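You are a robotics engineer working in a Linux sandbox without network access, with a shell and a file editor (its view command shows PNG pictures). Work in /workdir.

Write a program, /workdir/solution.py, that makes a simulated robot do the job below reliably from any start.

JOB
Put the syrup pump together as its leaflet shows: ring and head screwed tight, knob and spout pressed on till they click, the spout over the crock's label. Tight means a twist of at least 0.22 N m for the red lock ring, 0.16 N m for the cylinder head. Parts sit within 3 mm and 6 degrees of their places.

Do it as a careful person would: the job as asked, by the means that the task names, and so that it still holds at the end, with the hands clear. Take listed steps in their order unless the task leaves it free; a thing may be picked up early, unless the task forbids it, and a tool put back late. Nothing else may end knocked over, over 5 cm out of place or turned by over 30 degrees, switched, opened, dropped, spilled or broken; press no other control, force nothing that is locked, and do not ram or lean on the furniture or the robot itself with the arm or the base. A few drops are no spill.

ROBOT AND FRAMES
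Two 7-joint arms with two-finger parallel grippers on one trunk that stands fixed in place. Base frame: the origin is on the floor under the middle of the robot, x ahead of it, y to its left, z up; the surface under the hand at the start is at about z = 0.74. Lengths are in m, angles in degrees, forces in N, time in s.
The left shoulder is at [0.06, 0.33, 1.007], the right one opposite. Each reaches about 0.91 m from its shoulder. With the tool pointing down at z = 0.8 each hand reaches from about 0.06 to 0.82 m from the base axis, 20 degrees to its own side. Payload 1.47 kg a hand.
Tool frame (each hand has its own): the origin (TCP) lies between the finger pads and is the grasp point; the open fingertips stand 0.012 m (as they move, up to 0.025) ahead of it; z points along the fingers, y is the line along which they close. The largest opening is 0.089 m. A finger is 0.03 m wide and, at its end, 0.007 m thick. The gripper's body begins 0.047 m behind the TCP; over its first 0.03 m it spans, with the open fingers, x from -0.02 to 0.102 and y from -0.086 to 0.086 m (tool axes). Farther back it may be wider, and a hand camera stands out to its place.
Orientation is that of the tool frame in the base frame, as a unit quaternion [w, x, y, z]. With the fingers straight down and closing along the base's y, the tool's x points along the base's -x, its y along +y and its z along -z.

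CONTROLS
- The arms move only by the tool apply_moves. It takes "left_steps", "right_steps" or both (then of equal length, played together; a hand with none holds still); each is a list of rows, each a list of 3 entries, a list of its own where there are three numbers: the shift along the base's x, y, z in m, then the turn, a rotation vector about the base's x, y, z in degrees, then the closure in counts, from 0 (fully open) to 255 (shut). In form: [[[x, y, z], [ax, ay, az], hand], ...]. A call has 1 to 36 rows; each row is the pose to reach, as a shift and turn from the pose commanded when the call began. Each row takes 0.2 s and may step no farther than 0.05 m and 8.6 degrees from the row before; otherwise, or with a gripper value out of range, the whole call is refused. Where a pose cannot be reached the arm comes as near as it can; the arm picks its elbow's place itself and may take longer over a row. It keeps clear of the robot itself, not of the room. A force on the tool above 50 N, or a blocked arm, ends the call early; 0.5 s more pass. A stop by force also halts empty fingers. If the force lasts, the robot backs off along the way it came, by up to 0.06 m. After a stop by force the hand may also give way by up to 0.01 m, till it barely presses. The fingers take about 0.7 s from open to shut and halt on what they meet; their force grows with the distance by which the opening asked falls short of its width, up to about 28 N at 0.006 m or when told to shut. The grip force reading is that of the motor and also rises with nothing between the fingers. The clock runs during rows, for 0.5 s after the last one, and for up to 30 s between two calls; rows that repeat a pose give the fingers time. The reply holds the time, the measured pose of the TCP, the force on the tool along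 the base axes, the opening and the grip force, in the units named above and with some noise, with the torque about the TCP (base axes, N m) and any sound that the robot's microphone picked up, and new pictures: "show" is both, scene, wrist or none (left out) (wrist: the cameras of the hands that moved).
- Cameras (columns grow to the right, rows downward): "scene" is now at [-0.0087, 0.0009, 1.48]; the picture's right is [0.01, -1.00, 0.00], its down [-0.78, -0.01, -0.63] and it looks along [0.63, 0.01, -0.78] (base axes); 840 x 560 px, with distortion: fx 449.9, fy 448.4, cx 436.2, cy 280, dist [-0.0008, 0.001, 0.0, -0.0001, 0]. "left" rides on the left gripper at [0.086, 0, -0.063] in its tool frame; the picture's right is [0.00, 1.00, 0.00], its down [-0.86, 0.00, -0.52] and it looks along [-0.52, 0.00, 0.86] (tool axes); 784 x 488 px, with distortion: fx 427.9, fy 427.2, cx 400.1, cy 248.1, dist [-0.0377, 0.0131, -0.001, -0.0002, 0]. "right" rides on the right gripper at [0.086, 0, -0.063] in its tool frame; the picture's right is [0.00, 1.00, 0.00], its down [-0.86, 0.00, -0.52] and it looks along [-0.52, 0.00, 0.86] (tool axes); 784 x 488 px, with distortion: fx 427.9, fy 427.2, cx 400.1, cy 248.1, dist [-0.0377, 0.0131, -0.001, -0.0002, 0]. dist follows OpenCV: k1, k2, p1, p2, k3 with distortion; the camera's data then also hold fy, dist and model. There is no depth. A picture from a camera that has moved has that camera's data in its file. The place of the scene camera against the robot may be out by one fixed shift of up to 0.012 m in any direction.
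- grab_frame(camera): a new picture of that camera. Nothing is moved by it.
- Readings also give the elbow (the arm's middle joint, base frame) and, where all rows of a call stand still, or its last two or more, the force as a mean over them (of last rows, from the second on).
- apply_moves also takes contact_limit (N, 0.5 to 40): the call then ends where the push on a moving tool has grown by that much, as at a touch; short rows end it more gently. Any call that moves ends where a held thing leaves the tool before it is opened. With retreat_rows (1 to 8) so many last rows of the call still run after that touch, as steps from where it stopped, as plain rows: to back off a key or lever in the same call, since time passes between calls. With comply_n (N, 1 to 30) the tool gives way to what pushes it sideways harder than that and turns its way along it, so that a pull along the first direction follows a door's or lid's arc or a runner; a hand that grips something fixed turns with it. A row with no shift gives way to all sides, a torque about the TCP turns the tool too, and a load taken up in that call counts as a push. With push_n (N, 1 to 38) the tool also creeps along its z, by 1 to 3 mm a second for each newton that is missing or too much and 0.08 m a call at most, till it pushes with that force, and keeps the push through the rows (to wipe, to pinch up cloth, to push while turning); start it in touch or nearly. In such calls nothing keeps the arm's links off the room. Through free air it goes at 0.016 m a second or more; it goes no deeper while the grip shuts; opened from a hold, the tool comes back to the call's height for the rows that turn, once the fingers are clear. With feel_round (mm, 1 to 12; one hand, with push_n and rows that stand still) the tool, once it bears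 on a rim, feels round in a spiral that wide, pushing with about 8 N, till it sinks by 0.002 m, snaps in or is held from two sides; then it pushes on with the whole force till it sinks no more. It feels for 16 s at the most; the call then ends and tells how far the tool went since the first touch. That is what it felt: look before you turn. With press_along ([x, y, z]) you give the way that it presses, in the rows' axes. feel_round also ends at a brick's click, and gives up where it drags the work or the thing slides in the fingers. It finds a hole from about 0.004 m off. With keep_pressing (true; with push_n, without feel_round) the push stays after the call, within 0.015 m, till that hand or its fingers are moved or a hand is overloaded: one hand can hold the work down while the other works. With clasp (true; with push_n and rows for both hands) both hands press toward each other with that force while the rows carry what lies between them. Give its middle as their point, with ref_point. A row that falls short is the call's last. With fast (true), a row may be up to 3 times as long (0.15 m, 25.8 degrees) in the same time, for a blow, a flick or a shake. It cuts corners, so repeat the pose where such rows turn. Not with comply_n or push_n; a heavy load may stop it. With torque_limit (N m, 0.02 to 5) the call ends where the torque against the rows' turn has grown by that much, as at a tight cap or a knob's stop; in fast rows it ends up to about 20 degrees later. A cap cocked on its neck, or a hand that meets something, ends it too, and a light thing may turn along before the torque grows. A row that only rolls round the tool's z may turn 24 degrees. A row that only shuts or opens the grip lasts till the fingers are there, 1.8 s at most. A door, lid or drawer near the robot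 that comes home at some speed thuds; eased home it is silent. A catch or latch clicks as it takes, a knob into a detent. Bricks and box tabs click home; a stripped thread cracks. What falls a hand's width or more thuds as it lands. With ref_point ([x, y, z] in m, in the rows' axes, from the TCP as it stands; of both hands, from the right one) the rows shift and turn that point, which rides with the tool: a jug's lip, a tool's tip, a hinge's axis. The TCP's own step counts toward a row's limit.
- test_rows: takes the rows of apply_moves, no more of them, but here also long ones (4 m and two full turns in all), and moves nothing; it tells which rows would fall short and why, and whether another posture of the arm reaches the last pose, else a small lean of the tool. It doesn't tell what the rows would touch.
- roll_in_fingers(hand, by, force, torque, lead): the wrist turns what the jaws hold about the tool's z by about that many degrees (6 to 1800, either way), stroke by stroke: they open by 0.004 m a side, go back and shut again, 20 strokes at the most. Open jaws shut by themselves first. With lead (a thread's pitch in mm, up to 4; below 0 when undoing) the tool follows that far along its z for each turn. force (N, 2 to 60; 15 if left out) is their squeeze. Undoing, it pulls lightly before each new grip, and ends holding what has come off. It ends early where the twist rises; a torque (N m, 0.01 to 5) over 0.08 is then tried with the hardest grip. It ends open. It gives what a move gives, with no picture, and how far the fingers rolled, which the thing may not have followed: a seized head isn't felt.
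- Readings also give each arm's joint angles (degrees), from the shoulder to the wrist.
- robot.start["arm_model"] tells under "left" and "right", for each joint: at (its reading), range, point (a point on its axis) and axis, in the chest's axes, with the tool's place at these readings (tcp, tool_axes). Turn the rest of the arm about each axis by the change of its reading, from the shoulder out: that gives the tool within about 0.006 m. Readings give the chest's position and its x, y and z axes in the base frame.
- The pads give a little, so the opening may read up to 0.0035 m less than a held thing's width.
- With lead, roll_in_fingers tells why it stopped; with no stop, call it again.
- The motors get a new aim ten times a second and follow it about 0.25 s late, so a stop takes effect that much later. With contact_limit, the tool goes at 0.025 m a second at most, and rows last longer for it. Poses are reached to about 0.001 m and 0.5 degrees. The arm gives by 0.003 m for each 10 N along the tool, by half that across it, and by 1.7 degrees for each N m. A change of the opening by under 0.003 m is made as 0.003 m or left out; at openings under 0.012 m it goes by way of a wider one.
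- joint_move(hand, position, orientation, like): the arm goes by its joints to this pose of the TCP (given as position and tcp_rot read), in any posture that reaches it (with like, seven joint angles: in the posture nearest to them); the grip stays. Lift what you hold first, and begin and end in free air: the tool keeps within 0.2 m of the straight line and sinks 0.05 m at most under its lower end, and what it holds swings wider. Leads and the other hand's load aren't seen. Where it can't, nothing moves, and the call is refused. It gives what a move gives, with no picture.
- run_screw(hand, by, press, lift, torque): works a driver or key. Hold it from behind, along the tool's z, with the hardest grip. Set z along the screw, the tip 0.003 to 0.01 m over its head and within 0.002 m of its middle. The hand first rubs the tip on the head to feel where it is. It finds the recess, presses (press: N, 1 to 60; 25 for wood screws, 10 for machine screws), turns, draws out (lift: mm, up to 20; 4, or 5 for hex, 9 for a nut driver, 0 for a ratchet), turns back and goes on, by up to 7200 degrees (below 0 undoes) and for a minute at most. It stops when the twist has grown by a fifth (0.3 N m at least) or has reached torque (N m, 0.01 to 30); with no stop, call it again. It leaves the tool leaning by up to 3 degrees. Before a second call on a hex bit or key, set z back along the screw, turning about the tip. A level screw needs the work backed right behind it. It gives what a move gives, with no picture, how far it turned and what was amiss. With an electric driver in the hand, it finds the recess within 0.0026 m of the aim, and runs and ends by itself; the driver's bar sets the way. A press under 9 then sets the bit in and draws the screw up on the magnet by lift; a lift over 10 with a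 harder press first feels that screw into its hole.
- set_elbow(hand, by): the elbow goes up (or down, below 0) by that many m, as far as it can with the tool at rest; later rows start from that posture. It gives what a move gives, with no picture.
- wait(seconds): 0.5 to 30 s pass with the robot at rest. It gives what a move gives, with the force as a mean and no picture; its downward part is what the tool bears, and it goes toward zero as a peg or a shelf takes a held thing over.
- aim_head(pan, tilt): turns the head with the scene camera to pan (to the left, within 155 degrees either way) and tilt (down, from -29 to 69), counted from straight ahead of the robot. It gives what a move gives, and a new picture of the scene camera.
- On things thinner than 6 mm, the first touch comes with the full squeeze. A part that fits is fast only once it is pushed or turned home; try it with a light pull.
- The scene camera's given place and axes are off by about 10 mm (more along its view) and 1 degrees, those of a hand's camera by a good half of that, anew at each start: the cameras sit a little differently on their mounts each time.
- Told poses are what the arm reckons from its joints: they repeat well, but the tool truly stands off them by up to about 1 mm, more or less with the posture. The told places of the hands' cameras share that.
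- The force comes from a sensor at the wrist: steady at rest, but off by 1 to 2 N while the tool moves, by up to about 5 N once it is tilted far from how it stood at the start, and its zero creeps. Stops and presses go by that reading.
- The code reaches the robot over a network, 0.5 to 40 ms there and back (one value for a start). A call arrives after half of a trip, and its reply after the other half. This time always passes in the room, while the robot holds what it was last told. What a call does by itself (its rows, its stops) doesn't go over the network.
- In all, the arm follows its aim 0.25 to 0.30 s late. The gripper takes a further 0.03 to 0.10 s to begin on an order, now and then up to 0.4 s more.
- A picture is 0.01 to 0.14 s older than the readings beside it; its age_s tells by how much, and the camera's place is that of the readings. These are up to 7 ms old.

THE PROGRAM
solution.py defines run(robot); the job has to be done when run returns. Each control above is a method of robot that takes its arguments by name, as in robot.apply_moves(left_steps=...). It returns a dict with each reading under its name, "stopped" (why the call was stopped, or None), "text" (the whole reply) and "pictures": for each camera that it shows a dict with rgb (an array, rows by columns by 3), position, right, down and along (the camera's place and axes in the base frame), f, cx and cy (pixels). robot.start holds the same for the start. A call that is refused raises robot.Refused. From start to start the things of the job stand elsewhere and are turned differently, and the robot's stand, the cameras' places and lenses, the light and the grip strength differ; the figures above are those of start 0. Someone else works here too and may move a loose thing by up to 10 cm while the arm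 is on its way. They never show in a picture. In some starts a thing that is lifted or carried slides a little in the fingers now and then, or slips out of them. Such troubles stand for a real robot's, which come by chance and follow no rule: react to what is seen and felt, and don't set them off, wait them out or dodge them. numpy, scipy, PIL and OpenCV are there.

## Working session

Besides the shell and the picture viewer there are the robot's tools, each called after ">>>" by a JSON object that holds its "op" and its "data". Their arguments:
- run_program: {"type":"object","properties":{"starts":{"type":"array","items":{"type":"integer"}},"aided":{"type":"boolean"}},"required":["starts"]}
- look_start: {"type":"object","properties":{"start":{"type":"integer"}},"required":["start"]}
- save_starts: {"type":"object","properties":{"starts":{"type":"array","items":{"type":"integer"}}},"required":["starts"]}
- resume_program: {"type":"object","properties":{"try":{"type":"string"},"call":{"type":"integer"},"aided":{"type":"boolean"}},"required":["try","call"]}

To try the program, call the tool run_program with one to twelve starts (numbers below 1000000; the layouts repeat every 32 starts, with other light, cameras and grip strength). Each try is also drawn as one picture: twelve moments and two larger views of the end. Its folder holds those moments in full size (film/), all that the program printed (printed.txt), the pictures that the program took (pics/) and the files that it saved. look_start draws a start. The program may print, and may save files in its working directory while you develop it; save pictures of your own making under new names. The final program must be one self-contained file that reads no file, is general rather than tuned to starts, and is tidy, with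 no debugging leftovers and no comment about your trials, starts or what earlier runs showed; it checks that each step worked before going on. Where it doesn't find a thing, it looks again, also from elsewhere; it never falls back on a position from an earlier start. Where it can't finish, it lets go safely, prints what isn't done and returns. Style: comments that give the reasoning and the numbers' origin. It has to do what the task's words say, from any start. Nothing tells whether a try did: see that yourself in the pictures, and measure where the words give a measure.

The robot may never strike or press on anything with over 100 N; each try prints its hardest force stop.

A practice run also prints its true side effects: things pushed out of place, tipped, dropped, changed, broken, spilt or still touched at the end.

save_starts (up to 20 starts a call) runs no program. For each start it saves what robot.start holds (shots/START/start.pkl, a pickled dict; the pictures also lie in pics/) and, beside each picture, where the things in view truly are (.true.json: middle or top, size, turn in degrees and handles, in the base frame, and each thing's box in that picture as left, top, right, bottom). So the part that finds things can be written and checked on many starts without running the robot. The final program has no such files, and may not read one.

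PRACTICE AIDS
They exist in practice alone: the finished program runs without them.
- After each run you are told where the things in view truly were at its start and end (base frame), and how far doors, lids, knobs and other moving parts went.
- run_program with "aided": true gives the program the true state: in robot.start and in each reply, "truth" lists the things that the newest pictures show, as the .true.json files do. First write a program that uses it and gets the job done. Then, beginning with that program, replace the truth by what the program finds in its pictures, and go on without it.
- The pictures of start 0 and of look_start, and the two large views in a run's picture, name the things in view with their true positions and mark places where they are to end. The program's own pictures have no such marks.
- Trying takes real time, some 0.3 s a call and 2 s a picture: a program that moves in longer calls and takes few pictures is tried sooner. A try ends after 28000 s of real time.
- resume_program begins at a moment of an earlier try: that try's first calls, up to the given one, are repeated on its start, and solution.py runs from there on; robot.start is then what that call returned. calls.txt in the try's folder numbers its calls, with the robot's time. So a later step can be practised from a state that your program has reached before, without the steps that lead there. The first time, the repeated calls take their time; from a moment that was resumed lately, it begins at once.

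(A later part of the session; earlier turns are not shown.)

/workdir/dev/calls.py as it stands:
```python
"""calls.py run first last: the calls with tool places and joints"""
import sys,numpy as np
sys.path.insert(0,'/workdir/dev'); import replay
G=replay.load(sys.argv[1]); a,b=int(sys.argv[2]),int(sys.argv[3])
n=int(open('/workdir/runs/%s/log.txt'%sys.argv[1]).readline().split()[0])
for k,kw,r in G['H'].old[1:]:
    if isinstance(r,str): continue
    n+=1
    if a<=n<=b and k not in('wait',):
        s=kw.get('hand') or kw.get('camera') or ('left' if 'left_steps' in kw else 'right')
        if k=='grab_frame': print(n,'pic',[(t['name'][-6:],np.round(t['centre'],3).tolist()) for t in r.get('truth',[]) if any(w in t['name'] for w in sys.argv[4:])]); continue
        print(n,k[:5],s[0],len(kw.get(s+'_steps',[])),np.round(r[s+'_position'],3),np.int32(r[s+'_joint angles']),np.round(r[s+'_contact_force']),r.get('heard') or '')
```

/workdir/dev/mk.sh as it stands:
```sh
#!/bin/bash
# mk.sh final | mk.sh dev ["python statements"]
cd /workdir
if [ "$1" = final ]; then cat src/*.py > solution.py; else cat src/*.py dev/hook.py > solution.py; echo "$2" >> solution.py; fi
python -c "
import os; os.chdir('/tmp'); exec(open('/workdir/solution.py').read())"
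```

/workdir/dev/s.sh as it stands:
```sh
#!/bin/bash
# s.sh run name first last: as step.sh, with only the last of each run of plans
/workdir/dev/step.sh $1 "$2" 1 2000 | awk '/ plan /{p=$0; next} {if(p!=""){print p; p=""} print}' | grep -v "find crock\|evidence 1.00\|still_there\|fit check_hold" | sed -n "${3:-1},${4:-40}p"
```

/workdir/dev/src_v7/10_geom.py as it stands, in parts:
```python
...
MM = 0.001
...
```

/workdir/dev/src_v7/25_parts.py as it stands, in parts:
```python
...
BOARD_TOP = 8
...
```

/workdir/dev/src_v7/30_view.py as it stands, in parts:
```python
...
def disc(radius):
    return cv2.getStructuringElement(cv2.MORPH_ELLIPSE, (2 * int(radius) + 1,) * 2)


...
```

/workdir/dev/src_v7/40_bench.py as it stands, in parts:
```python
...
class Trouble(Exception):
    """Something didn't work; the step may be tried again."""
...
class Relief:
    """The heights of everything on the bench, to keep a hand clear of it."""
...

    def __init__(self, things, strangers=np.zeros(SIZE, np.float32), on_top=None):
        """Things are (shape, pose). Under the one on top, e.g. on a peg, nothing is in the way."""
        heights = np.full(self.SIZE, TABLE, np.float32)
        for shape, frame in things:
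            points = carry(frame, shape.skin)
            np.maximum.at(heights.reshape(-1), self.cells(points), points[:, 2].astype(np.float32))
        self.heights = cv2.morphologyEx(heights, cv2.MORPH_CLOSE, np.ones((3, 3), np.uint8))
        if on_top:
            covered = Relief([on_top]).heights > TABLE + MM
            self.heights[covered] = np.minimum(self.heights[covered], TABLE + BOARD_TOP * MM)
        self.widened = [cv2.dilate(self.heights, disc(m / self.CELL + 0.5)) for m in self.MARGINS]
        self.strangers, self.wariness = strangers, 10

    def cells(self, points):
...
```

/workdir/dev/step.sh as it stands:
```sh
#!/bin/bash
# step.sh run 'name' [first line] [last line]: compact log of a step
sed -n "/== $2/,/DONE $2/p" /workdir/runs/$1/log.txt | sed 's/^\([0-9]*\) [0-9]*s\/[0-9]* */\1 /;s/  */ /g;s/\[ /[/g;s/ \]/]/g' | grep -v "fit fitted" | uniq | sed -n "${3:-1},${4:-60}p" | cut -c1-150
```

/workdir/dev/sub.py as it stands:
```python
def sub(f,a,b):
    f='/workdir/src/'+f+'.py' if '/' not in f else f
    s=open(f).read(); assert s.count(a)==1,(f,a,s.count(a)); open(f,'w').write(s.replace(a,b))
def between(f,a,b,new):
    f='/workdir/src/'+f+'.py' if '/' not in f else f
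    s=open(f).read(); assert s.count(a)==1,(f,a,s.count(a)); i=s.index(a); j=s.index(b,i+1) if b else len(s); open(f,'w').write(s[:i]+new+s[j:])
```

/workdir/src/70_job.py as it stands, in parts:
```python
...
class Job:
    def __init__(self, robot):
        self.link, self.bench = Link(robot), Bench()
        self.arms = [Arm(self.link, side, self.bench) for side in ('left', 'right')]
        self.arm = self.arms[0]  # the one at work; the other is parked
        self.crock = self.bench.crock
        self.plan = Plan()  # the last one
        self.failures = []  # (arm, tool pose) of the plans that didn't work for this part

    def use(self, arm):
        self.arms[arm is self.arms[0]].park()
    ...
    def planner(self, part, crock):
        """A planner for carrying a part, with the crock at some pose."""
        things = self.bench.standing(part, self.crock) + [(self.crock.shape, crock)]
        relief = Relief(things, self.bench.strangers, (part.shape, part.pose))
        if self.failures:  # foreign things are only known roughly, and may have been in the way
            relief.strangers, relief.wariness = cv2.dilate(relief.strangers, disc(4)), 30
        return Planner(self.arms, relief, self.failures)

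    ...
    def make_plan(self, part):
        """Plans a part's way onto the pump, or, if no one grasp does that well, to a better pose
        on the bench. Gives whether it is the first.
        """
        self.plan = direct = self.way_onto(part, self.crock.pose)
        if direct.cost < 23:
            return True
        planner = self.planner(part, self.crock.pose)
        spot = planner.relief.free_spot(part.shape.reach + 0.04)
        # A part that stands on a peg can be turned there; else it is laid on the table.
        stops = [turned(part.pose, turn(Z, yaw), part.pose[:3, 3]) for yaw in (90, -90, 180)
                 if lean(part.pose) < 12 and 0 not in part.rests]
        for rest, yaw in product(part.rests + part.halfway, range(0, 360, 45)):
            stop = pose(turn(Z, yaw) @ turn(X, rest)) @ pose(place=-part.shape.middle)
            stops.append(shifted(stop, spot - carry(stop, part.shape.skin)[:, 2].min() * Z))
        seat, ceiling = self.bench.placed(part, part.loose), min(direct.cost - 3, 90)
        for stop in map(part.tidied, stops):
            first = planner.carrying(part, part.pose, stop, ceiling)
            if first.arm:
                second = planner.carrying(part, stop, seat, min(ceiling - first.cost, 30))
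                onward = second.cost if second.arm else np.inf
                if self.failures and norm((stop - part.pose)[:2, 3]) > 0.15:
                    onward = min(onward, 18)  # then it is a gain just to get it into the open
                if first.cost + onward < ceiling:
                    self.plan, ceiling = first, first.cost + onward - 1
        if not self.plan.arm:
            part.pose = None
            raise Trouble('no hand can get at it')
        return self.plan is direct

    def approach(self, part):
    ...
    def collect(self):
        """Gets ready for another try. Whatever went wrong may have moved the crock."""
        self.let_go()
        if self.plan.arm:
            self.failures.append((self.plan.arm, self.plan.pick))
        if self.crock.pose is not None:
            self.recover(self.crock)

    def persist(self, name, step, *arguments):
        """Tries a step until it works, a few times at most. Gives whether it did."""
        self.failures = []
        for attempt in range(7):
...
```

>>> {"op": "run_program", "data": {"starts": [323,324,325,326,327,328,329,330,331,332], "aided": true}}

```text
start 323: the program ran to its end; ended at 1175 s after 785 calls; force stops 0; side effects: none; picture: runs/057_start323/film.png
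truly, at the start (base frame, m): syrup crock middle [0.59, 0.149, 0.79], turned -95.0 degrees; pump body middle [0.651, 0.276, 0.804], turned 98.0 degrees; crock cover middle [0.639, 0.426, 0.748], turned -95.0 degrees; large valve ball middle [0.489, 0.0, 0.757], turned -70.0 degrees; small valve ball middle [0.474, 0.09, 0.746], turned -173.0 degrees; pump spring middle [0.736, -0.051, 0.775], turned 103.0 degrees; plunger middle [0.693, -0.107, 0.795], turned -13.0 degrees; portion collar middle [0.381, 0.06, 0.746], turned -151.0 degrees; portion collar middle [0.66, -0.043, 0.754], turned -95.0 degrees; red lock ring middle [0.467, 0.258, 0.746], turned 11.0 degrees; cylinder head middle [0.412, 0.339, 0.748], turned -102.0 degrees; pump knob middle [0.718, 0.012, 0.753], turned -45.0 degrees; pump spout middle [0.535, -0.108, 0.775], turned -90.0 degrees; drying board middle [0.558, -0.043, 0.754], turned -90.0 degrees; crumb pan middle [0.45, -0.3, 0.749], turned -90.0 degrees; black roller middle [0.625, -0.205, 0.765], turned -90.0 degrees
truly, at the end (base frame, m): syrup crock middle [0.591, 0.148, 0.79], turned -95.0 degrees; pump body middle [0.591, 0.148, 0.81], turned -95.0 degrees; crock cover middle [0.59, 0.147, 0.848], turned -95.0 degrees; plunger middle [0.631, 0.145, 0.887], turned 104.0 degrees; portion collar middle [0.631, 0.145, 0.898], turned -31.0 degrees; portion collar middle [0.631, 0.145, 0.886], turned -116.0 degrees; red lock ring middle [0.631, 0.145, 0.849], turned 151.0 degrees; cylinder head middle [0.631, 0.145, 0.872], turned -177.0 degrees; pump knob middle [0.631, 0.145, 0.937], turned -173.0 degrees; pump spout middle [0.509, 0.155, 0.885], turned -95.0 degrees; brass thumb nut middle [0.43, -0.504, 0.748], turned -90.0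 degrees; green nozzle cap middle [0.43, -0.566, 0.75], turned -90.0 degrees; brass thumb nut middle [0.43, -0.442, 0.748], turned -90.0 degrees; batter nozzle middle [0.43, -0.635, 0.769], turned -90.0 degrees; nozzle holder middle [0.43, -0.635, 0.753], turned -90.0 degrees; roller frame middle [0.575, -0.56, 0.806], turned -90.0 degrees
The pump is together.

start 324: the program ran to its end; ended at 851 s after 395 calls; force stops 0; side effects: none; picture: runs/057_start324/film.png
truly, at the start (base frame, m): syrup crock middle [0.613, 0.067, 0.79], turned -89.0 degrees; pump body middle [0.72, 0.187, 0.804], turned -97.0 degrees; crock cover middle [0.595, 0.346, 0.748], turned -104.0 degrees; large valve ball middle [0.796, 0.056, 0.749], turned 49.0 degrees; small valve ball middle [0.671, -0.241, 0.746], turned 74.0 degrees; pump spring middle [0.443, 0.082, 0.775], turned 8.0 degrees; plunger middle [0.515, -0.166, 0.795], turned 3.0 degrees; portion collar middle [0.746, 0.044, 0.746], turned 118.0 degrees; portion collar middle [0.523, -0.235, 0.752], turned 95.0 degrees; red lock ring middle [0.426, 0.208, 0.746], turned 4.0 degrees; cylinder head middle [0.413, 0.312, 0.748], turned -142.0 degrees; pump knob middle [0.722, -0.133, 0.761], turned -138.0 degrees; pump spout middle [0.442, -0.121, 0.752], turned 26.0 degrees; drying board middle [0.615, -0.13, 0.754], turned -90.0 degrees; crumb pan middle [0.5, -0.4, 0.749], turned -90.0 degrees; black roller middle [0.675, -0.305, 0.765], turned -90.0 degrees
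truly, at the end (base frame, m): syrup crock middle [0.613, 0.067, 0.79], turned -89.0 degrees; pump body middle [0.614, 0.066, 0.81], turned -90.0 degrees; crock cover middle [0.615, 0.067, 0.848], turned -89.0 degrees; large valve ball middle [0.796, 0.056, 0.749], turned 49.0 degrees; small valve ball middle [0.671, -0.241, 0.746], turned 74.0 degrees; pump spring middle [0.443, 0.082, 0.775], turned 8.0 degrees; plunger middle [0.515, -0.166, 0.795], turned 3.0 degrees; portion collar middle [0.746, 0.044, 0.746], turned 118.0 degrees; portion collar middle [0.523, -0.235, 0.752], turned 95.0 degrees; red lock ring middle [0.654, 0.067, 0.849], turned 15.0 degrees; cylinder head middle [0.413, 0.312, 0.748], turned -142.0 degrees; pump knob middle [0.722, -0.133, 0.761], turned -138.0 degrees; pump spout middle [0.442, -0.121, 0.752], turned 26.0 degrees; brass thumb nut middle [0.48, -0.542, 0.748], turned -90.0 degrees; brass thumb nut middle [0.48, -0.604, 0.748], turned -90.0 degrees; crumb pan middle [0.5, -0.4, 0.749], turned -90.0 degrees
small ball: no hand can get at it
small ball: no hand can get at it
small ball: no hand can get at it
small ball: no hand can get at it
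small ball: no hand can get at it
small ball: no hand can get at it
small ball: no hand can get at it
Not done: small ball, large ball, spring, plunger, cylinder head, collar, collar, knob, spout

start 325: the program ran to its end; ended at 1327 s after 815 calls; force stops 0; side effects: none; picture: runs/057_start325/film.png
truly, at the start (base frame, m): syrup crock middle [0.57, 0.01, 0.79], turned -90.0 degrees; pump body middle [0.606, 0.139, 0.804], turned 71.0 degrees; crock cover middle [0.639, 0.292, 0.748], turned -98.0 degrees; large valve ball middle [0.597, -0.067, 0.749], turned 159.0 degrees; small valve ball middle [0.448, -0.034, 0.746], turned 122.0 degrees; pump spring middle [0.525, -0.166, 0.783], turned 130.0 degrees; plunger middle [0.697, 0.02, 0.787], turned 95.0 degrees; portion collar middle [0.661, -0.295, 0.746], turned -117.0 degrees; portion collar middle [0.399, -0.022, 0.746], turned -131.0 degrees; red lock ring middle [0.45, 0.181, 0.746], turned -77.0 degrees; cylinder head middle [0.446, 0.365, 0.748], turned 121.0 degrees; pump knob middle [0.439, 0.062, 0.753], turned 18.0 degrees; pump spout middle [0.541, -0.245, 0.775], turned -90.0 degrees; drying board middle [0.565, -0.18, 0.754], turned -90.0 degrees; black roller middle [0.625, -0.355, 0.765], turned -90.0 degrees; crumb pan middle [0.45, -0.45, 0.749], turned -90.0 degrees
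truly, at the end (base frame, m): syrup crock middle [0.571, 0.034, 0.79], turned -93.0 degrees; pump body middle [0.571, 0.033, 0.81], turned -92.0 degrees; crock cover middle [0.572, 0.033, 0.848], turned -93.0 degrees; small valve ball middle [0.52, 0.035, 0.859], turned -91.0 degrees; plunger middle [0.612, 0.032, 0.887], turned 103.0 degrees; portion collar middle [0.612, 0.032, 0.898], turned 9.0 degrees; portion collar middle [0.612, 0.032, 0.886], turned -83.0 degrees; red lock ring middle [0.611, 0.032, 0.849], turned 155.0 degrees; cylinder head middle [0.611, 0.032, 0.872], turned 32.0 degrees; pump knob middle [0.612, 0.032, 0.937], turned 137.0 degrees; pump spout middle [0.489, 0.038, 0.885], turned -95.0 degrees; brass thumb nut middle [0.43, -0.592, 0.748], turned -90.0 degrees; crumb pan middle [0.45, -0.45, 0.749], turned -90.0 degrees; brass thumb nut middle [0.43, -0.654, 0.748], turned -90.0 degrees; black thumb nut middle [0.565, 0.662, 0.822], turned -90.0 degrees; green nozzle cap middle [0.43, -0.716, 0.75], turned -90.0 degrees
The pump is together.

start 326: the program ran to its end; ended at 1517 s after 930 calls; force stops 0; side effects: none; picture: runs/057_start326/film.png
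truly, at the start (base frame, m): syrup crock middle [0.59, 0.16, 0.79], turned -98.0 degrees; pump body middle [0.585, 0.306, 0.804], turned -92.0 degrees; crock cover middle [0.598, 0.461, 0.748], turned -95.0 degrees; large valve ball middle [0.387, -0.031, 0.749], turned -130.0 degrees; small valve ball middle [0.47, 0.224, 0.746], turned -18.0 degrees; pump spring middle [0.78, -0.05, 0.775], turned 59.0 degrees; plunger middle [0.468, 0.051, 0.797], turned 160.0 degrees; portion collar middle [0.422, 0.162, 0.746], turned -68.0 degrees; portion collar middle [0.394, 0.111, 0.746], turned -113.0 degrees; red lock ring middle [0.425, 0.482, 0.746], turned 118.0 degrees; cylinder head middle [0.4, 0.362, 0.748], turned -97.0 degrees; pump knob middle [0.425, 0.283, 0.753], turned 163.0 degrees; pump spout middle [0.541, -0.095, 0.775], turned -90.0 degrees; drying board middle [0.565, -0.03, 0.754], turned -90.0 degrees; crumb pan middle [0.45, -0.3, 0.749], turned -90.0 degrees; black roller middle [0.625, -0.205, 0.765], turned -90.0 degrees
truly, at the end (base frame, m): syrup crock middle [0.593, 0.16, 0.79], turned -98.0 degrees; pump body middle [0.593, 0.161, 0.81], turned -98.0 degrees; crock cover middle [0.593, 0.161, 0.848], turned -99.0 degrees; plunger middle [0.632, 0.155, 0.887], turned -134.0 degrees; portion collar middle [0.633, 0.155, 0.898], turned -134.0 degrees; portion collar middle [0.633, 0.155, 0.886], turned -137.0 degrees; red lock ring middle [0.632, 0.155, 0.849], turned -16.0 degrees; cylinder head middle [0.632, 0.155, 0.872], turned -56.0 degrees; pump knob middle [0.632, 0.155, 0.937], turned 160.0 degrees; pump spout middle [0.511, 0.173, 0.885], turned -99.0 degrees; brass thumb nut middle [0.43, -0.504, 0.748], turned -90.0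 degrees; green nozzle cap middle [0.43, -0.566, 0.75], turned -90.0 degrees; brass thumb nut middle [0.43, -0.442, 0.748], turned -90.0 degrees; batter nozzle middle [0.43, -0.635, 0.769], turned -90.0 degrees; nozzle holder middle [0.43, -0.635, 0.753], turned -90.0 degrees; roller frame middle [0.575, -0.56, 0.806], turned -90.0 degrees
spring: it slipped out of the fingers
spring: it slipped out of the fingers
cylinder head: it slipped out of the fingers
The pump is together.

start 327: the program ran to its end; ended at 1148 s after 755 calls; force stops 0; side effects: none; picture: runs/057_start327/film.png
truly, at the start (base frame, m): syrup crock middle [0.563, 0.098, 0.79], turned -88.0 degrees; pump body middle [0.605, 0.234, 0.804], turned -105.0 degrees; crock cover middle [0.634, 0.385, 0.748], turned 81.0 degrees; large valve ball middle [0.435, 0.152, 0.749], turned 119.0 degrees; small valve ball middle [0.783, -0.164, 0.746], turned 50.0 degrees; pump spring middle [0.457, -0.139, 0.783], turned -57.0 degrees; plunger middle [0.394, -0.075, 0.787], turned -170.0 degrees; portion collar middle [0.392, 0.014, 0.746], turned 45.0 degrees; portion collar middle [0.399, 0.082, 0.746], turned 149.0 degrees; red lock ring middle [0.701, 0.121, 0.746], turned 86.0 degrees; cylinder head middle [0.444, 0.367, 0.748], turned 150.0 degrees; pump knob middle [0.44, 0.255, 0.753], turned 5.0 degrees; pump spout middle [0.541, -0.145, 0.775], turned -90.0 degrees; crumb pan middle [0.45, -0.35, 0.749], turned -90.0 degrees; drying board middle [0.565, -0.08, 0.754], turned -90.0 degrees; black roller middle [0.625, -0.255, 0.765], turned -90.0 degrees
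truly, at the end (base frame, m): syrup crock middle [0.564, 0.098, 0.79], turned -88.0 degrees; pump body middle [0.565, 0.098, 0.81], turned -88.0 degrees; crock cover middle [0.564, 0.098, 0.848], turned -89.0 degrees; plunger middle [0.604, 0.099, 0.887], turned -148.0 degrees; portion collar middle [0.605, 0.099, 0.898], turned 153.0 degrees; portion collar middle [0.605, 0.099, 0.886], turned 142.0 degrees; red lock ring middle [0.605, 0.099, 0.849], turned 157.0 degrees; cylinder head middle [0.605, 0.099, 0.872], turned -137.0 degrees; pump knob middle [0.604, 0.099, 0.937], turned -31.0 degrees; pump spout middle [0.483, 0.094, 0.885], turned -88.0 degrees; brass thumb nut middle [0.43, -0.492, 0.748], turned -90.0 degrees; brass thumb nut middle [0.43, -0.554, 0.748], turned -90.0 degrees; green nozzle cap middle [0.43, -0.616, 0.75], turned -90.0 degrees; batter nozzle middle [0.43, -0.685, 0.769], turned -90.0 degrees; crumb pan middle [0.45, -0.35, 0.749], turned -90.0 degrees; nozzle holder middle [0.43, -0.685, 0.753], turned -90.0 degrees
The pump is together.

start 328: the program ran to its end; ended at 1415 s after 912 calls; force stops 0; side effects: none; picture: runs/057_start328/film.png
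truly, at the start (base frame, m): syrup crock middle [0.659, 0.147, 0.79], turned -88.0 degrees; pump body middle [0.696, 0.303, 0.804], turned -90.0 degrees; crock cover middle [0.684, 0.459, 0.748], turned -103.0 degrees; large valve ball middle [0.512, 0.213, 0.749], turned 165.0 degrees; small valve ball middle [0.788, 0.189, 0.746], turned 123.0 degrees; pump spring middle [0.764, -0.162, 0.772], turned -30.0 degrees; plunger middle [0.785, 0.139, 0.787], turned -171.0 degrees; portion collar middle [0.497, -0.155, 0.746], turned 24.0 degrees; portion collar middle [0.488, -0.093, 0.746], turned -74.0 degrees; red lock ring middle [0.536, 0.324, 0.746], turned -154.0 degrees; cylinder head middle [0.527, 0.439, 0.748], turned -52.0 degrees; pump knob middle [0.494, 0.011, 0.753], turned 14.0 degrees; pump spout middle [0.641, -0.095, 0.775], turned -90.0 degrees; crumb pan middle [0.55, -0.3, 0.749], turned -90.0 degrees; drying board middle [0.665, -0.03, 0.754], turned -90.0 degrees; black roller middle [0.725, -0.206, 0.765], turned -90.0 degrees
truly, at the end (base frame, m): syrup crock middle [0.629, 0.149, 0.79], turned -88.0 degrees; pump body middle [0.629, 0.148, 0.81], turned -89.0 degrees; crock cover middle [0.63, 0.148, 0.848], turned -88.0 degrees; plunger middle [0.669, 0.149, 0.887], turned -147.0 degrees; portion collar middle [0.669, 0.148, 0.886], turned 48.0 degrees; portion collar middle [0.669, 0.148, 0.898], turned -130.0 degrees; red lock ring middle [0.669, 0.149, 0.849], turned -12.0 degrees; cylinder head middle [0.669, 0.149, 0.872], turned -148.0 degrees; pump knob middle [0.669, 0.149, 0.937], turned 57.0 degrees; pump spout middle [0.546, 0.146, 0.885], turned -88.0 degrees; brass thumb nut middle [0.53, -0.504, 0.748], turned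 -90.0 degrees; green nozzle cap middle [0.53, -0.566, 0.75], turned -90.0 degrees; brass thumb nut middle [0.53, -0.442, 0.748], turned -90.0 degrees; batter nozzle middle [0.53, -0.635, 0.769], turned -90.0 degrees; nozzle holder middle [0.53, -0.635, 0.753], turned -90.0 degrees; blue spacer middle [0.515, -0.725, 0.756], turned -90.0 degrees
small ball: the arm didn't get there
spring: the fingers came down on something
The pump is together.

start 329: the program ran to its end; ended at 1253 s after 799 calls; force stops 0; side effects: none; picture: runs/057_start329/film.png
truly, at the start (base frame, m): syrup crock middle [0.57, 0.073, 0.79], turned -84.0 degrees; pump body middle [0.602, 0.207, 0.804], turned -89.0 degrees; crock cover middle [0.66, 0.352, 0.748], turned -92.0 degrees; large valve ball middle [0.682, -0.098, 0.757], turned -150.0 degrees; small valve ball middle [0.718, -0.122, 0.754], turned -36.0 degrees; pump spring middle [0.71, 0.099, 0.775], turned -177.0 degrees; plunger middle [0.61, -0.119, 0.795], turned -107.0 degrees; portion collar middle [0.432, -0.213, 0.746], turned -39.0 degrees; portion collar middle [0.442, -0.006, 0.746], turned -160.0 degrees; red lock ring middle [0.423, 0.191, 0.746], turned 9.0 degrees; cylinder head middle [0.411, 0.108, 0.748], turned 5.0 degrees; pump knob middle [0.505, -0.16, 0.761], turned 38.0 degrees; pump spout middle [0.592, -0.191, 0.775], turned -92.0 degrees; drying board middle [0.617, -0.127, 0.754], turned -92.0 degrees; black roller middle [0.625, -0.305, 0.765], turned -90.0 degrees; crumb pan middle [0.45, -0.4, 0.749], turned -90.0 degrees
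truly, at the end (base frame, m): syrup crock middle [0.572, 0.074, 0.79], turned -84.0 degrees; pump body middle [0.572, 0.075, 0.81], turned -84.0 degrees; crock cover middle [0.572, 0.075, 0.848], turned -83.0 degrees; small valve ball middle [0.523, 0.069, 0.859], turned -179.0 degrees; plunger middle [0.612, 0.079, 0.887], turned -95.0 degrees; portion collar middle [0.612, 0.079, 0.898], turned 110.0 degrees; portion collar middle [0.612, 0.079, 0.886], turned 79.0 degrees; red lock ring middle [0.612, 0.079, 0.849], turned 36.0 degrees; cylinder head middle [0.612, 0.079, 0.872], turned 175.0 degrees; pump knob middle [0.612, 0.079, 0.937], turned 83.0 degrees; pump spout middle [0.49, 0.066, 0.885], turned -84.0 degrees; brass thumb nut middle [0.43, -0.542, 0.748], turned -90.0 degrees; brass thumb nut middle [0.43, -0.604, 0.748], turned -90.0 degrees; crumb pan middle [0.45, -0.4, 0.749], turned -90.0 degrees; green nozzle cap middle [0.43, -0.666, 0.75], turned -90.0 degrees; batter nozzle middle [0.43, -0.735, 0.769], turned -90.0 degrees
The pump is together.

start 330: the program ran to its end; ended at 1246 s after 803 calls; force stops 0; side effects: none; picture: runs/057_start330/film.png
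truly, at the start (base frame, m): syrup crock middle [0.632, 0.062, 0.79], turned -89.0 degrees; pump body middle [0.674, 0.227, 0.804], turned -95.0 degrees; crock cover middle [0.639, 0.377, 0.748], turned -99.0 degrees; large valve ball middle [0.724, -0.021, 0.749], turned -16.0 degrees; small valve ball middle [0.728, -0.145, 0.754], turned -109.0 degrees; pump spring middle [0.491, -0.2, 0.783], turned -140.0 degrees; plunger middle [0.429, -0.123, 0.787], turned -120.0 degrees; portion collar middle [0.65, -0.134, 0.754], turned 0.0 degrees; portion collar middle [0.804, -0.121, 0.746], turned 115.0 degrees; red lock ring middle [0.48, 0.14, 0.746], turned 88.0 degrees; cylinder head middle [0.541, 0.239, 0.748], turned -139.0 degrees; pump knob middle [0.527, -0.082, 0.763], turned 7.0 degrees; pump spout middle [0.591, -0.195, 0.775], turned -90.0 degrees; drying board middle [0.615, -0.13, 0.754], turned -90.0 degrees; crumb pan middle [0.5, -0.4, 0.749], turned -90.0 degrees; black roller middle [0.675, -0.305, 0.765], turned -90.0 degrees
truly, at the end (base frame, m): syrup crock middle [0.633, 0.062, 0.79], turned -90.0 degrees; pump body middle [0.633, 0.063, 0.81], turned -89.0 degrees; crock cover middle [0.633, 0.062, 0.848], turned -89.0 degrees; small valve ball middle [0.584, 0.062, 0.859], turned 178.0 degrees; plunger middle [0.673, 0.063, 0.887], turned -140.0 degrees; portion collar middle [0.673, 0.063, 0.886], turned 44.0 degrees; portion collar middle [0.673, 0.063, 0.898], turned 143.0 degrees; red lock ring middle [0.673, 0.063, 0.849], turned 73.0 degrees; cylinder head middle [0.673, 0.063, 0.872], turned -117.0 degrees; pump knob middle [0.673, 0.063, 0.937], turned 114.0 degrees; pump spout middle [0.55, 0.061, 0.885], turned -88.0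 degrees; brass thumb nut middle [0.48, -0.542, 0.748], turned -90.0 degrees; brass thumb nut middle [0.48, -0.604, 0.748], turned -90.0 degrees; crumb pan middle [0.5, -0.4, 0.749], turned -90.0 degrees; green nozzle cap middle [0.48, -0.666, 0.75], turned -90.0 degrees; batter nozzle middle [0.48, -0.735, 0.769], turned -90.0 degrees
The pump is together.

start 331: the program ran to its end; ended at 1255 s after 786 calls; force stops 0; side effects: none; picture: runs/057_start331/film.png
truly, at the start (base frame, m): syrup crock middle [0.557, 0.07, 0.79], turned -88.0 degrees; pump body middle [0.646, 0.189, 0.804], turned -88.0 degrees; crock cover middle [0.557, 0.344, 0.748], turned -72.0 degrees; large valve ball middle [0.386, -0.14, 0.749], turned -102.0 degrees; small valve ball middle [0.528, -0.262, 0.746], turned 78.0 degrees; pump spring middle [0.421, -0.264, 0.754], turned 167.0 degrees; plunger middle [0.69, -0.035, 0.795], turned -8.0 degrees; portion collar middle [0.381, 0.08, 0.746], turned -18.0 degrees; portion collar middle [0.517, -0.206, 0.754], turned -161.0 degrees; red lock ring middle [0.399, 0.195, 0.746], turned -90.0 degrees; cylinder head middle [0.4, 0.299, 0.748], turned 160.0 degrees; pump knob middle [0.599, -0.162, 0.761], turned 107.0 degrees; pump spout middle [0.736, -0.195, 0.752], turned 13.0 degrees; drying board middle [0.565, -0.13, 0.754], turned -90.0 degrees; crumb pan middle [0.45, -0.401, 0.749], turned -90.0 degrees; black roller middle [0.625, -0.305, 0.765], turned -90.0 degrees
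truly, at the end (base frame, m): syrup crock middle [0.559, 0.069, 0.79], turned -89.0 degrees; pump body middle [0.558, 0.069, 0.81], turned -89.0 degrees; crock cover middle [0.558, 0.068, 0.848], turned -89.0 degrees; small valve ball middle [0.509, 0.067, 0.859], turned -102.0 degrees; plunger middle [0.598, 0.07, 0.887], turned -14.0 degrees; portion collar middle [0.598, 0.07, 0.886], turned -86.0 degrees; portion collar middle [0.598, 0.07, 0.898], turned -163.0 degrees; red lock ring middle [0.598, 0.07, 0.849], turned 125.0 degrees; cylinder head middle [0.598, 0.07, 0.872], turned -69.0 degrees; pump knob middle [0.598, 0.07, 0.937], turned 84.0 degrees; pump spout middle [0.476, 0.067, 0.885], turned -89.0 degrees; brass thumb nut middle [0.43, -0.542, 0.748], turned -90.0 degrees; brass thumb nut middle [0.43, -0.604, 0.748], turned -90.0 degrees; crumb pan middle [0.45, -0.401, 0.749], turned -90.0 degrees; green nozzle cap middle [0.43, -0.666, 0.75], turned -90.0 degrees; black thumb nut middle [0.565, 0.712, 0.822], turned -90.0 degrees
The pump is together.

start 332: the program ran to its end; ended at 1348 s after 847 calls; force stops 1, the hardest at 100 N; side effects: none; picture: runs/057_start332/film.png
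truly, at the start (base frame, m): syrup crock middle [0.424, 0.056, 0.79], turned -90.0 degrees; pump body middle [0.43, 0.202, 0.804], turned -88.0 degrees; crock cover middle [0.46, 0.328, 0.748], turned -95.0 degrees; large valve ball middle [0.273, 0.137, 0.749], turned 62.0 degrees; small valve ball middle [0.468, -0.111, 0.754], turned 143.0 degrees; pump spring middle [0.564, 0.159, 0.775], turned -15.0 degrees; plunger middle [0.476, -0.274, 0.774], turned 174.0 degrees; portion collar middle [0.319, -0.214, 0.754], turned 91.0 degrees; portion collar middle [0.248, -0.048, 0.752], turned -36.0 degrees; red lock ring middle [0.285, 0.206, 0.746], turned -90.0 degrees; cylinder head middle [0.291, 0.347, 0.748], turned 7.0 degrees; pump knob middle [0.584, 0.03, 0.753], turned 83.0 degrees; pump spout middle [0.686, -0.184, 0.752], turned 163.0 degrees; syrup pump leaflet middle [0.745, 0.112, 0.873], turned -89.0 degrees; drying board middle [0.388, -0.121, 0.754], turned -91.0 degrees; black roller middle [0.475, -0.306, 0.765], turned -90.0 degrees
truly, at the end (base frame, m): syrup crock middle [0.426, 0.056, 0.79], turned -90.0 degrees; pump body middle [0.426, 0.056, 0.81], turned -90.0 degrees; crock cover middle [0.426, 0.055, 0.848], turned -90.0 degrees; large valve ball middle [0.466, 0.056, 0.771], turned 174.0 degrees; small valve ball middle [0.377, 0.056, 0.859], turned -68.0 degrees; pump spring middle [0.466, 0.055, 0.805], turned 118.0 degrees; plunger middle [0.466, 0.056, 0.887], turned 48.0 degrees; portion collar middle [0.466, 0.056, 0.898], turned -27.0 degrees; portion collar middle [0.466, 0.056, 0.886], turned -73.0 degrees; red lock ring middle [0.466, 0.056, 0.849], turned -36.0 degrees; cylinder head middle [0.466, 0.056, 0.872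], turned -17.0 degrees; pump knob middle [0.466, 0.056, 0.937], turned 59.0 degrees; pump spout middle [0.344, 0.056, 0.885], turned -89.0 degrees; brass thumb nut middle [0.28, -0.542, 0.748], turned -90.0 degrees; brass thumb nut middle [0.28, -0.604, 0.748], turned -90.0 degrees; black thumb nut middle [0.415, 0.712, 0.822], turned -90.0 degrees
lock ring: stopped in row 1 (left hand): the force on the tool passed its limit at 100 N (the readings are from after the stop); the commanded pose is now the measured one
The pump is together.
```

```bash
cd /workdir && export OMP_NUM_THREADS=1 OPENBLAS_NUM_THREADS=1; grep -B12 -A3 "TROUBLE lock ring" runs/057_start332/log.txt | cut -c1-330 | sed 's/(the readings.*measured one//'; N=$(grep "TROUBLE lock ring" runs/057_start332/log.txt | cut -d' ' -f1); python dev/calls.py 057_start332 $((N-6)) $((N+3))
```

```text
227 398s/58     turn True 20 left -53 z0.8658 [ 0.2  0.  -0.3] [ 0.03 -0.01 -0.04] wound 1049
231 404s/58     push 11 [0.466 0.055 0.866] [-3.   1.6 11.4]
232 405s/58     twist 0.03 [-2.7  1.5 11.4]
233 406s/58     twist 0.04 [-2.8  1.6 11.3]
234 407s/58     twist 0.04 [-2.7  1.9 11.3]
235 408s/58     twist 0.07 [-2.6  1.6 11.2]
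236 408s/58     twist 0.07 [-2.4  1.6 11.1]
237 409s/58     twist 0.11 [-2.2  1.8 10.9]
238 410s/58     twist 0.13 [-2.7  1.9 11.1]
239 411s/58     twist 0.16 [-2.5  1.7 11. ]
240 412s/58     twist 0.24 [-2.4  1.3 10.9]
241 412s/58    STOP stopped in row 1 (left hand): the force on the tool passed its limit at 100 N (the readings are from after the stop); the commanded pose is now the me
241 412s/58 TROUBLE lock ring stopped in row 1 (left hand): the force on the tool passed its limit at 100 N  @ assemble screw tighten circle
254 430s/62   find crock m0.50 [0.428 0.055 0.791] hd-178.6 ln0.0 err[ 1.8 -0.9  0.9] true hd-180 ln0
254 430s/62 == lock ring
254 430s/63   bearing w55 2.9 left pad[ 0.  0. 17.] pick hd-89 ln0 place hd-89 ln0
235 apply l 1 [0.466 0.055 0.866] [ 31  11   2 121   0  47 148] [-3.  2. 11.] 
236 apply l 1 [0.466 0.055 0.866] [ 31  11   3 121   0  47 147] [-2.  2. 11.] 
237 apply l 1 [0.467 0.055 0.866] [ 31  11   3 121   0  47 145] [-2.  2. 11.] 
238 apply l 1 [0.467 0.055 0.866] [ 30  11   3 121   0  47 144] [-3.  2. 11.] 
239 apply l 1 [0.467 0.055 0.866] [ 30  11   3 120   0  47 142] [-2.  2. 11.] 
240 apply l 1 [0.467 0.055 0.866] [ 30  11   3 120   0  47 141] [-2.  1. 11.] 
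241 apply l 1 [0.468 0.054 0.868] [ 30  10   3 121  -1  46 141] [2. 0. 2.] 
242 apply l 1 [0.467 0.055 0.866] [ 30  11   3 120  -1  47 141] [-0. -0. -0.] 
243 apply l 4 [0.467 0.055 0.901] [ 30   8   3 118   0  53 140] [-0.  0. -1.] 
244 apply l 3 [0.467 0.055 0.931] [ 30   5   3 115   0  57 140] [ 0. -0. -0.] 
```

```bash
cd /workdir && export OMP_NUM_THREADS=1 OPENBLAS_NUM_THREADS=1; dev/s.sh 057_start324 'small ball' 1 14 | cut -c1-160; grep "find drying\|find small" runs/057_start324/log.txt | head -3 | cut -c1-160; ls runs/057_start324 | grep snap | tr '\n' ' '; cat dev/plan.py
```

```text
265 == small ball
265 plan none
265 bearing w22 0.7 left pad[0. 0. 13.] pick hd-0 ln0 place hd-0 ln0
265 plan none
265 TROUBLE small ball no hand can get at it @ assemble take approach make_plan
276 == small ball
290 find small ball m0.47 [0.673 -0.24 0.743] hd0.2 ln0.0 err[1.8 0.7 -2.7] true hd-16 ln0
290 plan none
290 bearing w22 1.0 right pad[0. 0. 13.] pick hd0 ln0 place hd0 ln0
290 plan none
290 TROUBLE small ball no hand can get at it @ assemble take approach make_plan
301 == small ball
310 find small ball m0.51 [0.673 -0.24 0.743] hd0.0 ln0.0 err[2. 0.7 -3.4] true hd-16 ln0
310 plan none
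50 70s/10   find drying board m0.44 [ 0.615 -0.133  0.754] hd-0.1 ln0.0 err[-0.  -3.4 -0.3] true hd-180 ln0
50 70s/21   find small ball m0.56 [ 0.671 -0.239  0.747] hd-0.1 ln0.0 err[0.2 2.4 1.2] true hd-16 ln0
290 516s/105   find small ball m0.47 [ 0.673 -0.24   0.743] hd0.2 ln0.0 err[ 1.8  0.7 -2.7] true hd-16 ln0
snap120.pkl snap161.pkl snap265.pkl snap390.pkl snap392.pkl snap50.pkl snap55.pkl """plan.py run snap part [failures]"""
import sys,time,numpy as np
sys.path.insert(0,'/workdir/dev'); import replay
G,j=replay.at(sys.argv[1],int(sys.argv[2])); p=[t for t in j.bench.things if t.name==sys.argv[3]][0]
if sys.argv[4:]: j.failures=[(j.arm,np.eye(4))]
t=time.time(); print(j.make_plan(p),G['_plan'](j.plan),time.time()-t)
```

```bash
cd /workdir && export OMP_NUM_THREADS=1 OPENBLAS_NUM_THREADS=1; grep -n "def disc" -A4 src/*.py; cat > /tmp/e.py <<'E'
import sys; sys.path.insert(0,'/workdir/dev')
from sub import *
sub('40_bench','''    def __init__(self, things, strangers=np.zeros(SIZE, np.float32), on_top=None):
        """Things are (shape, pose). Under the one on top, e.g. on a peg, nothing is in the way."""
''','''    def __init__(self, things, strangers=np.zeros(SIZE, np.float32), on_top=None, leeway=0):
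        """Things are (shape, pose). Under the one on top, e.g. on a peg, nothing is in the way,
        and what stands beside it is taken to be farther off by a leeway.
        """
''')
sub('40_bench','''TABLE + BOARD_TOP * MM)
        self.widened''','''TABLE + BOARD_TOP * MM)
            beside = cv2.dilate(np.uint8(covered), disc(0.03 / self.CELL)) > 0
            self.heights[beside] = cv2.erode(self.heights, disc(leeway / self.CELL))[beside]
        self.widened''')
sub('70_job','''didn't work for this part
''','''didn't work for this part
        self.leeway = 0  # how much more room there may be round this part than was seen
''')
sub('70_job','(part.shape, part.pose))\n        if self.failures','(part.shape, part.pose), self.leeway)\n        if self.failures')
sub('70_job','''        if not self.plan.arm:
            part.pose = None
            raise Trouble('no hand can get at it')
        return self.plan is direct
''','''        if self.plan.arm:
            return self.plan is direct
        if self.leeway < 5 * MM:  # the survey is that much off at worst; the touch has to tell
            self.leeway += Relief.CELL
            return self.make_plan(part)
        part.pose = None
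        raise Trouble('no hand can get at it')
''')
sub('70_job','''        self.failures = []
        for attempt''','''        self.failures, self.leeway = [], 0
        for attempt''')
E
python /tmp/e.py; python dev/plan.py 057_start324 265 'small ball' | tail -4
```

```text
src/30_view.py:17:def disc(radius):
src/30_view.py-18-    return cv2.getStructuringElement(cv2.MORPH_ELLIPSE, (2 * int(radius) + 1,) * 2)
src/30_view.py-19-
src/30_view.py-20-
src/30_view.py-21-class View:
265 0s/1   plan none
265 0s/9   plan w13 18.9 right pad[-12.   0.  22.] pick hd90 ln45 place hd-45 ln45
True w13 18.9 right pad[-12.   0.  22.] pick hd90 ln45 place hd-45 ln45 8.429355144500732
```

```bash
cd /workdir && dev/mk.sh dev "H.resume=('057_start324',265); H.stop='large ball'"
```

```text
(no output)
```

>>> {"op": "resume_program", "data": {"try": "057_start324", "call": 265, "aided": true}}

```text
start 324: the program ran to its end; ended at 539 s after 46 calls; force stops 0; side effects: none; picture: runs/058_start324/film.png
truly, at the start (base frame, m): syrup crock middle [0.613, 0.067, 0.79], turned -89.0 degrees; pump body middle [0.72, 0.187, 0.804], turned -97.0 degrees; crock cover middle [0.595, 0.346, 0.748], turned -104.0 degrees; large valve ball middle [0.796, 0.056, 0.749], turned 49.0 degrees; small valve ball middle [0.671, -0.241, 0.746], turned 74.0 degrees; pump spring middle [0.443, 0.082, 0.775], turned 8.0 degrees; plunger middle [0.515, -0.166, 0.795], turned 3.0 degrees; portion collar middle [0.746, 0.044, 0.746], turned 118.0 degrees; portion collar middle [0.523, -0.235, 0.752], turned 95.0 degrees; red lock ring middle [0.426, 0.208, 0.746], turned 4.0 degrees; cylinder head middle [0.413, 0.312, 0.748], turned -142.0 degrees; pump knob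 middle [0.722, -0.133, 0.761], turned -138.0 degrees; pump spout middle [0.442, -0.121, 0.752], turned 26.0 degrees; drying board middle [0.615, -0.13, 0.754], turned -90.0 degrees; crumb pan middle [0.5, -0.4, 0.749], turned -90.0 degrees; black roller middle [0.675, -0.305, 0.765], turned -90.0 degrees
truly, at the end (base frame, m): syrup crock middle [0.613, 0.067, 0.79], turned -89.0 degrees; pump body middle [0.614, 0.066, 0.81], turned -90.0 degrees; crock cover middle [0.615, 0.067, 0.848], turned -89.0 degrees; large valve ball middle [0.796, 0.056, 0.749], turned 49.0 degrees; small valve ball middle [0.564, 0.066, 0.859], turned 135.0 degrees; pump spring middle [0.443, 0.082, 0.775], turned 8.0 degrees; plunger middle [0.515, -0.166, 0.795], turned 3.0 degrees; portion collar middle [0.746, 0.044, 0.746], turned 118.0 degrees; portion collar middle [0.523, -0.235, 0.752], turned 95.0 degrees; red lock ring middle [0.654, 0.067, 0.849], turned 15.0 degrees; cylinder head middle [0.413, 0.312, 0.748], turned -142.0 degrees; pump knob middle [0.722, -0.133, 0.761], turned -138.0 degrees; pump spout middle [0.442, -0.121, 0.752], turned 26.0 degrees; drying board middle [0.615, -0.13, 0.754], turned -90.0 degrees; black roller middle [0.675, -0.305, 0.765], turned -90.0 degrees; syrup pump leaflet middle [0.951, 0.158, 0.873], turned -91.0 degrees
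```

```bash
cd /workdir && dev/s.sh 058_start324 'small ball' 1 30 | cut -c1-160; cat > solution.py <<'E'
import numpy as np
def run(robot):
    r=robot.start; print(r['left_position'],r['left_contact_force'],r['left_torque'])
    for i in range(6):
        r=robot.apply_moves(left_steps=[[[0,0,0],[0,0,-1.5],255]])
        print(r['time_s'],r['left_position'],r['left_contact_force'],r['left_torque'],r['left_width'],r['left_grip_force'],r.get('heard'),(r['stopped'] or '')[:90])
E
sed -n '239,243p' runs/057_start332/calls.txt | cut -c1-300
```

```text
265 == small ball
265 plan none
265 bearing w22 0.7 left pad[0. 0. 13.] pick hd-0 ln0 place hd-0 ln0
265 plan w13 18.9 right pad[-12. 0. 22.] pick hd90 ln45 place hd-45 ln45
276 measure small ball m0.62 [0.671 -0.241 0.745] hd0.5 ln0.0 err[0.3 0.3 -1.] true hd-16 ln0
276 plan w13 9.5 right pad[12. -0. 21.] pick hd90 ln7 place hd-75 ln7
282 measure small ball m0.64 [0.671 -0.241 0.745] hd0.5 ln0.0 err[0.3 0.1 -0.6] true hd-16 ln0
282 plan w13 9.5 right pad[12. -0. 21.] pick hd90 ln7 place hd150 ln7
287 touches take False [0.2 -0.2 -0.4] [-0.2 -0.1 -0.2]
289 taken w 0.0128 27.5
296 fit slid m0.62 [0. 0. 0.] [0.4 -0. 0.4]
296 hold [0.554 0.067 0.962] hd-160.5 ln2.2 err[0.5 0.5 0.7] true hd64 ln2
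296 measure crock m0.45 [0.615 0.067 0.79] hd-179.6 ln0.0 err[1.8 -0.4 -0.4] true hd-179 ln0
298 touches aim False [-0.1 -0.5 -1.] [-0.4 0. -0.1]
300 fit slid m0.44 [-0. 0. -0.] [0. 0. 0.3]
300 hold [0.564 0.066 0.891] hd-179.6 ln0.4 err[-0.6 -0. -0.] true hd45 ln0
300 fit opening_for m0.51 [-0. -0. -0.2] [-0.2 0.1 -0.]
304 touches put_on False [-0.6 -0.5 0.3] [-0.2 0. -0.2]
311 measure crock m0.54 [0.615 0.067 0.79] hd-179.7 ln0.0 err[1.6 0.1 0.5] true hd-179 ln0
311 fit sight m0.43 [0. 0. -0.] [-1. 0.1 -0.1]
311 DONE small ball [0.565 0.067 0.859] hd-179.7 ln0.0 err[0.6 0.8 -0.1] true hd45 ln4
239 410.8 s apply_moves
240 411.6 s apply_moves
241 412.3 s apply_moves
242 413.3 s apply_moves
243 414.7 s apply_moves
```

>>> {"op": "resume_program", "data": {"try": "057_start332", "call": 238}}

```text
start 332: the program ran to its end; ended at 415 s after 6 calls; force stops 1, the hardest at 100 N; side effects: sp lid is still touched; sp ring is still touched; picture: runs/059_start332/film.png
truly, at the start (base frame, m): syrup crock middle [0.424, 0.056, 0.79], turned -90.0 degrees; pump body middle [0.43, 0.202, 0.804], turned -88.0 degrees; crock cover middle [0.46, 0.328, 0.748], turned -95.0 degrees; large valve ball middle [0.273, 0.137, 0.749], turned 62.0 degrees; small valve ball middle [0.468, -0.111, 0.754], turned 143.0 degrees; pump spring middle [0.564, 0.159, 0.775], turned -15.0 degrees; plunger middle [0.476, -0.274, 0.774], turned 174.0 degrees; portion collar middle [0.319, -0.214, 0.754], turned 91.0 degrees; portion collar middle [0.248, -0.048, 0.752], turned -36.0 degrees; red lock ring middle [0.285, 0.206, 0.746], turned -90.0 degrees; cylinder head middle [0.291, 0.347, 0.748], turned 7.0 degrees; pump knob middle [0.584, 0.03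, 0.753], turned 83.0 degrees; pump spout middle [0.686, -0.184, 0.752], turned 163.0 degrees; syrup pump leaflet middle [0.745, 0.112, 0.873], turned -89.0 degrees; drying board middle [0.388, -0.121, 0.754], turned -91.0 degrees; black roller middle [0.475, -0.306, 0.765], turned -90.0 degrees
truly, at the end (base frame, m): syrup crock middle [0.426, 0.056, 0.79], turned -90.0 degrees; pump body middle [0.427, 0.057, 0.812], turned -90.0 degrees; crock cover middle [0.428, 0.058, 0.85], turned -91.0 degrees; large valve ball middle [0.273, 0.137, 0.749], turned 62.0 degrees; small valve ball middle [0.468, -0.111, 0.754], turned 143.0 degrees; pump spring middle [0.564, 0.159, 0.775], turned -15.0 degrees; plunger middle [0.476, -0.274, 0.774], turned 174.0 degrees; portion collar middle [0.319, -0.214, 0.754], turned 91.0 degrees; portion collar middle [0.248, -0.048, 0.752], turned -36.0 degrees; red lock ring middle [0.468, 0.057, 0.85], turned -22.0 degrees; cylinder head middle [0.291, 0.347, 0.748], turned 7.0 degrees; pump knob middle [0.584, 0.03, 0.753], turned 83.0 degrees; pump spout middle [0.686, -0.184, 0.752], turned 163.0 degrees; drying board middle [0.388, -0.121, 0.754], turned -91.0 degrees; syrup pump leaflet middle [0.745, 0.112, 0.873], turned -89.0 degrees; brass thumb nut middle [0.28, -0.542, 0.748], turned -90.0 degrees
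[0.4666, 0.0549, 0.8659] [-2.7, 1.9, 11.1] [0.14, 0.18, 0.13]
410.8 [0.4667, 0.0549, 0.8659] [-2.5, 1.7, 11.0] [0.15, 0.23, 0.16] 0.0547 27.6 None 
411.6 [0.4667, 0.0548, 0.8658] [-2.4, 1.3, 10.9] [0.15, 0.23, 0.24] 0.0547 28.4 None 
412.3 [0.4684, 0.0545, 0.868] [1.8, 0.2, 1.6] [0.11, -0.61, -0.07] 0.0553 27.1 None stopped in row 1 (left hand): the force on the tool passed its limit at 100 N (the reading
413.1 [0.4686, 0.0546, 0.8682] [0.0, 0.9, 3.6] [0.13, -0.49, 0.03] 0.0553 27.0 None 
413.9 [0.4678, 0.0545, 0.8679] [0.6, 1.3, 2.9] [0.06, -0.47, 0.04] 0.0553 26.3 None 
414.7 [0.468, 0.0546, 0.868] [0.1, 0.9, 3.4] [0.04, -0.44, 0.04] 0.0553 27.1 None
```

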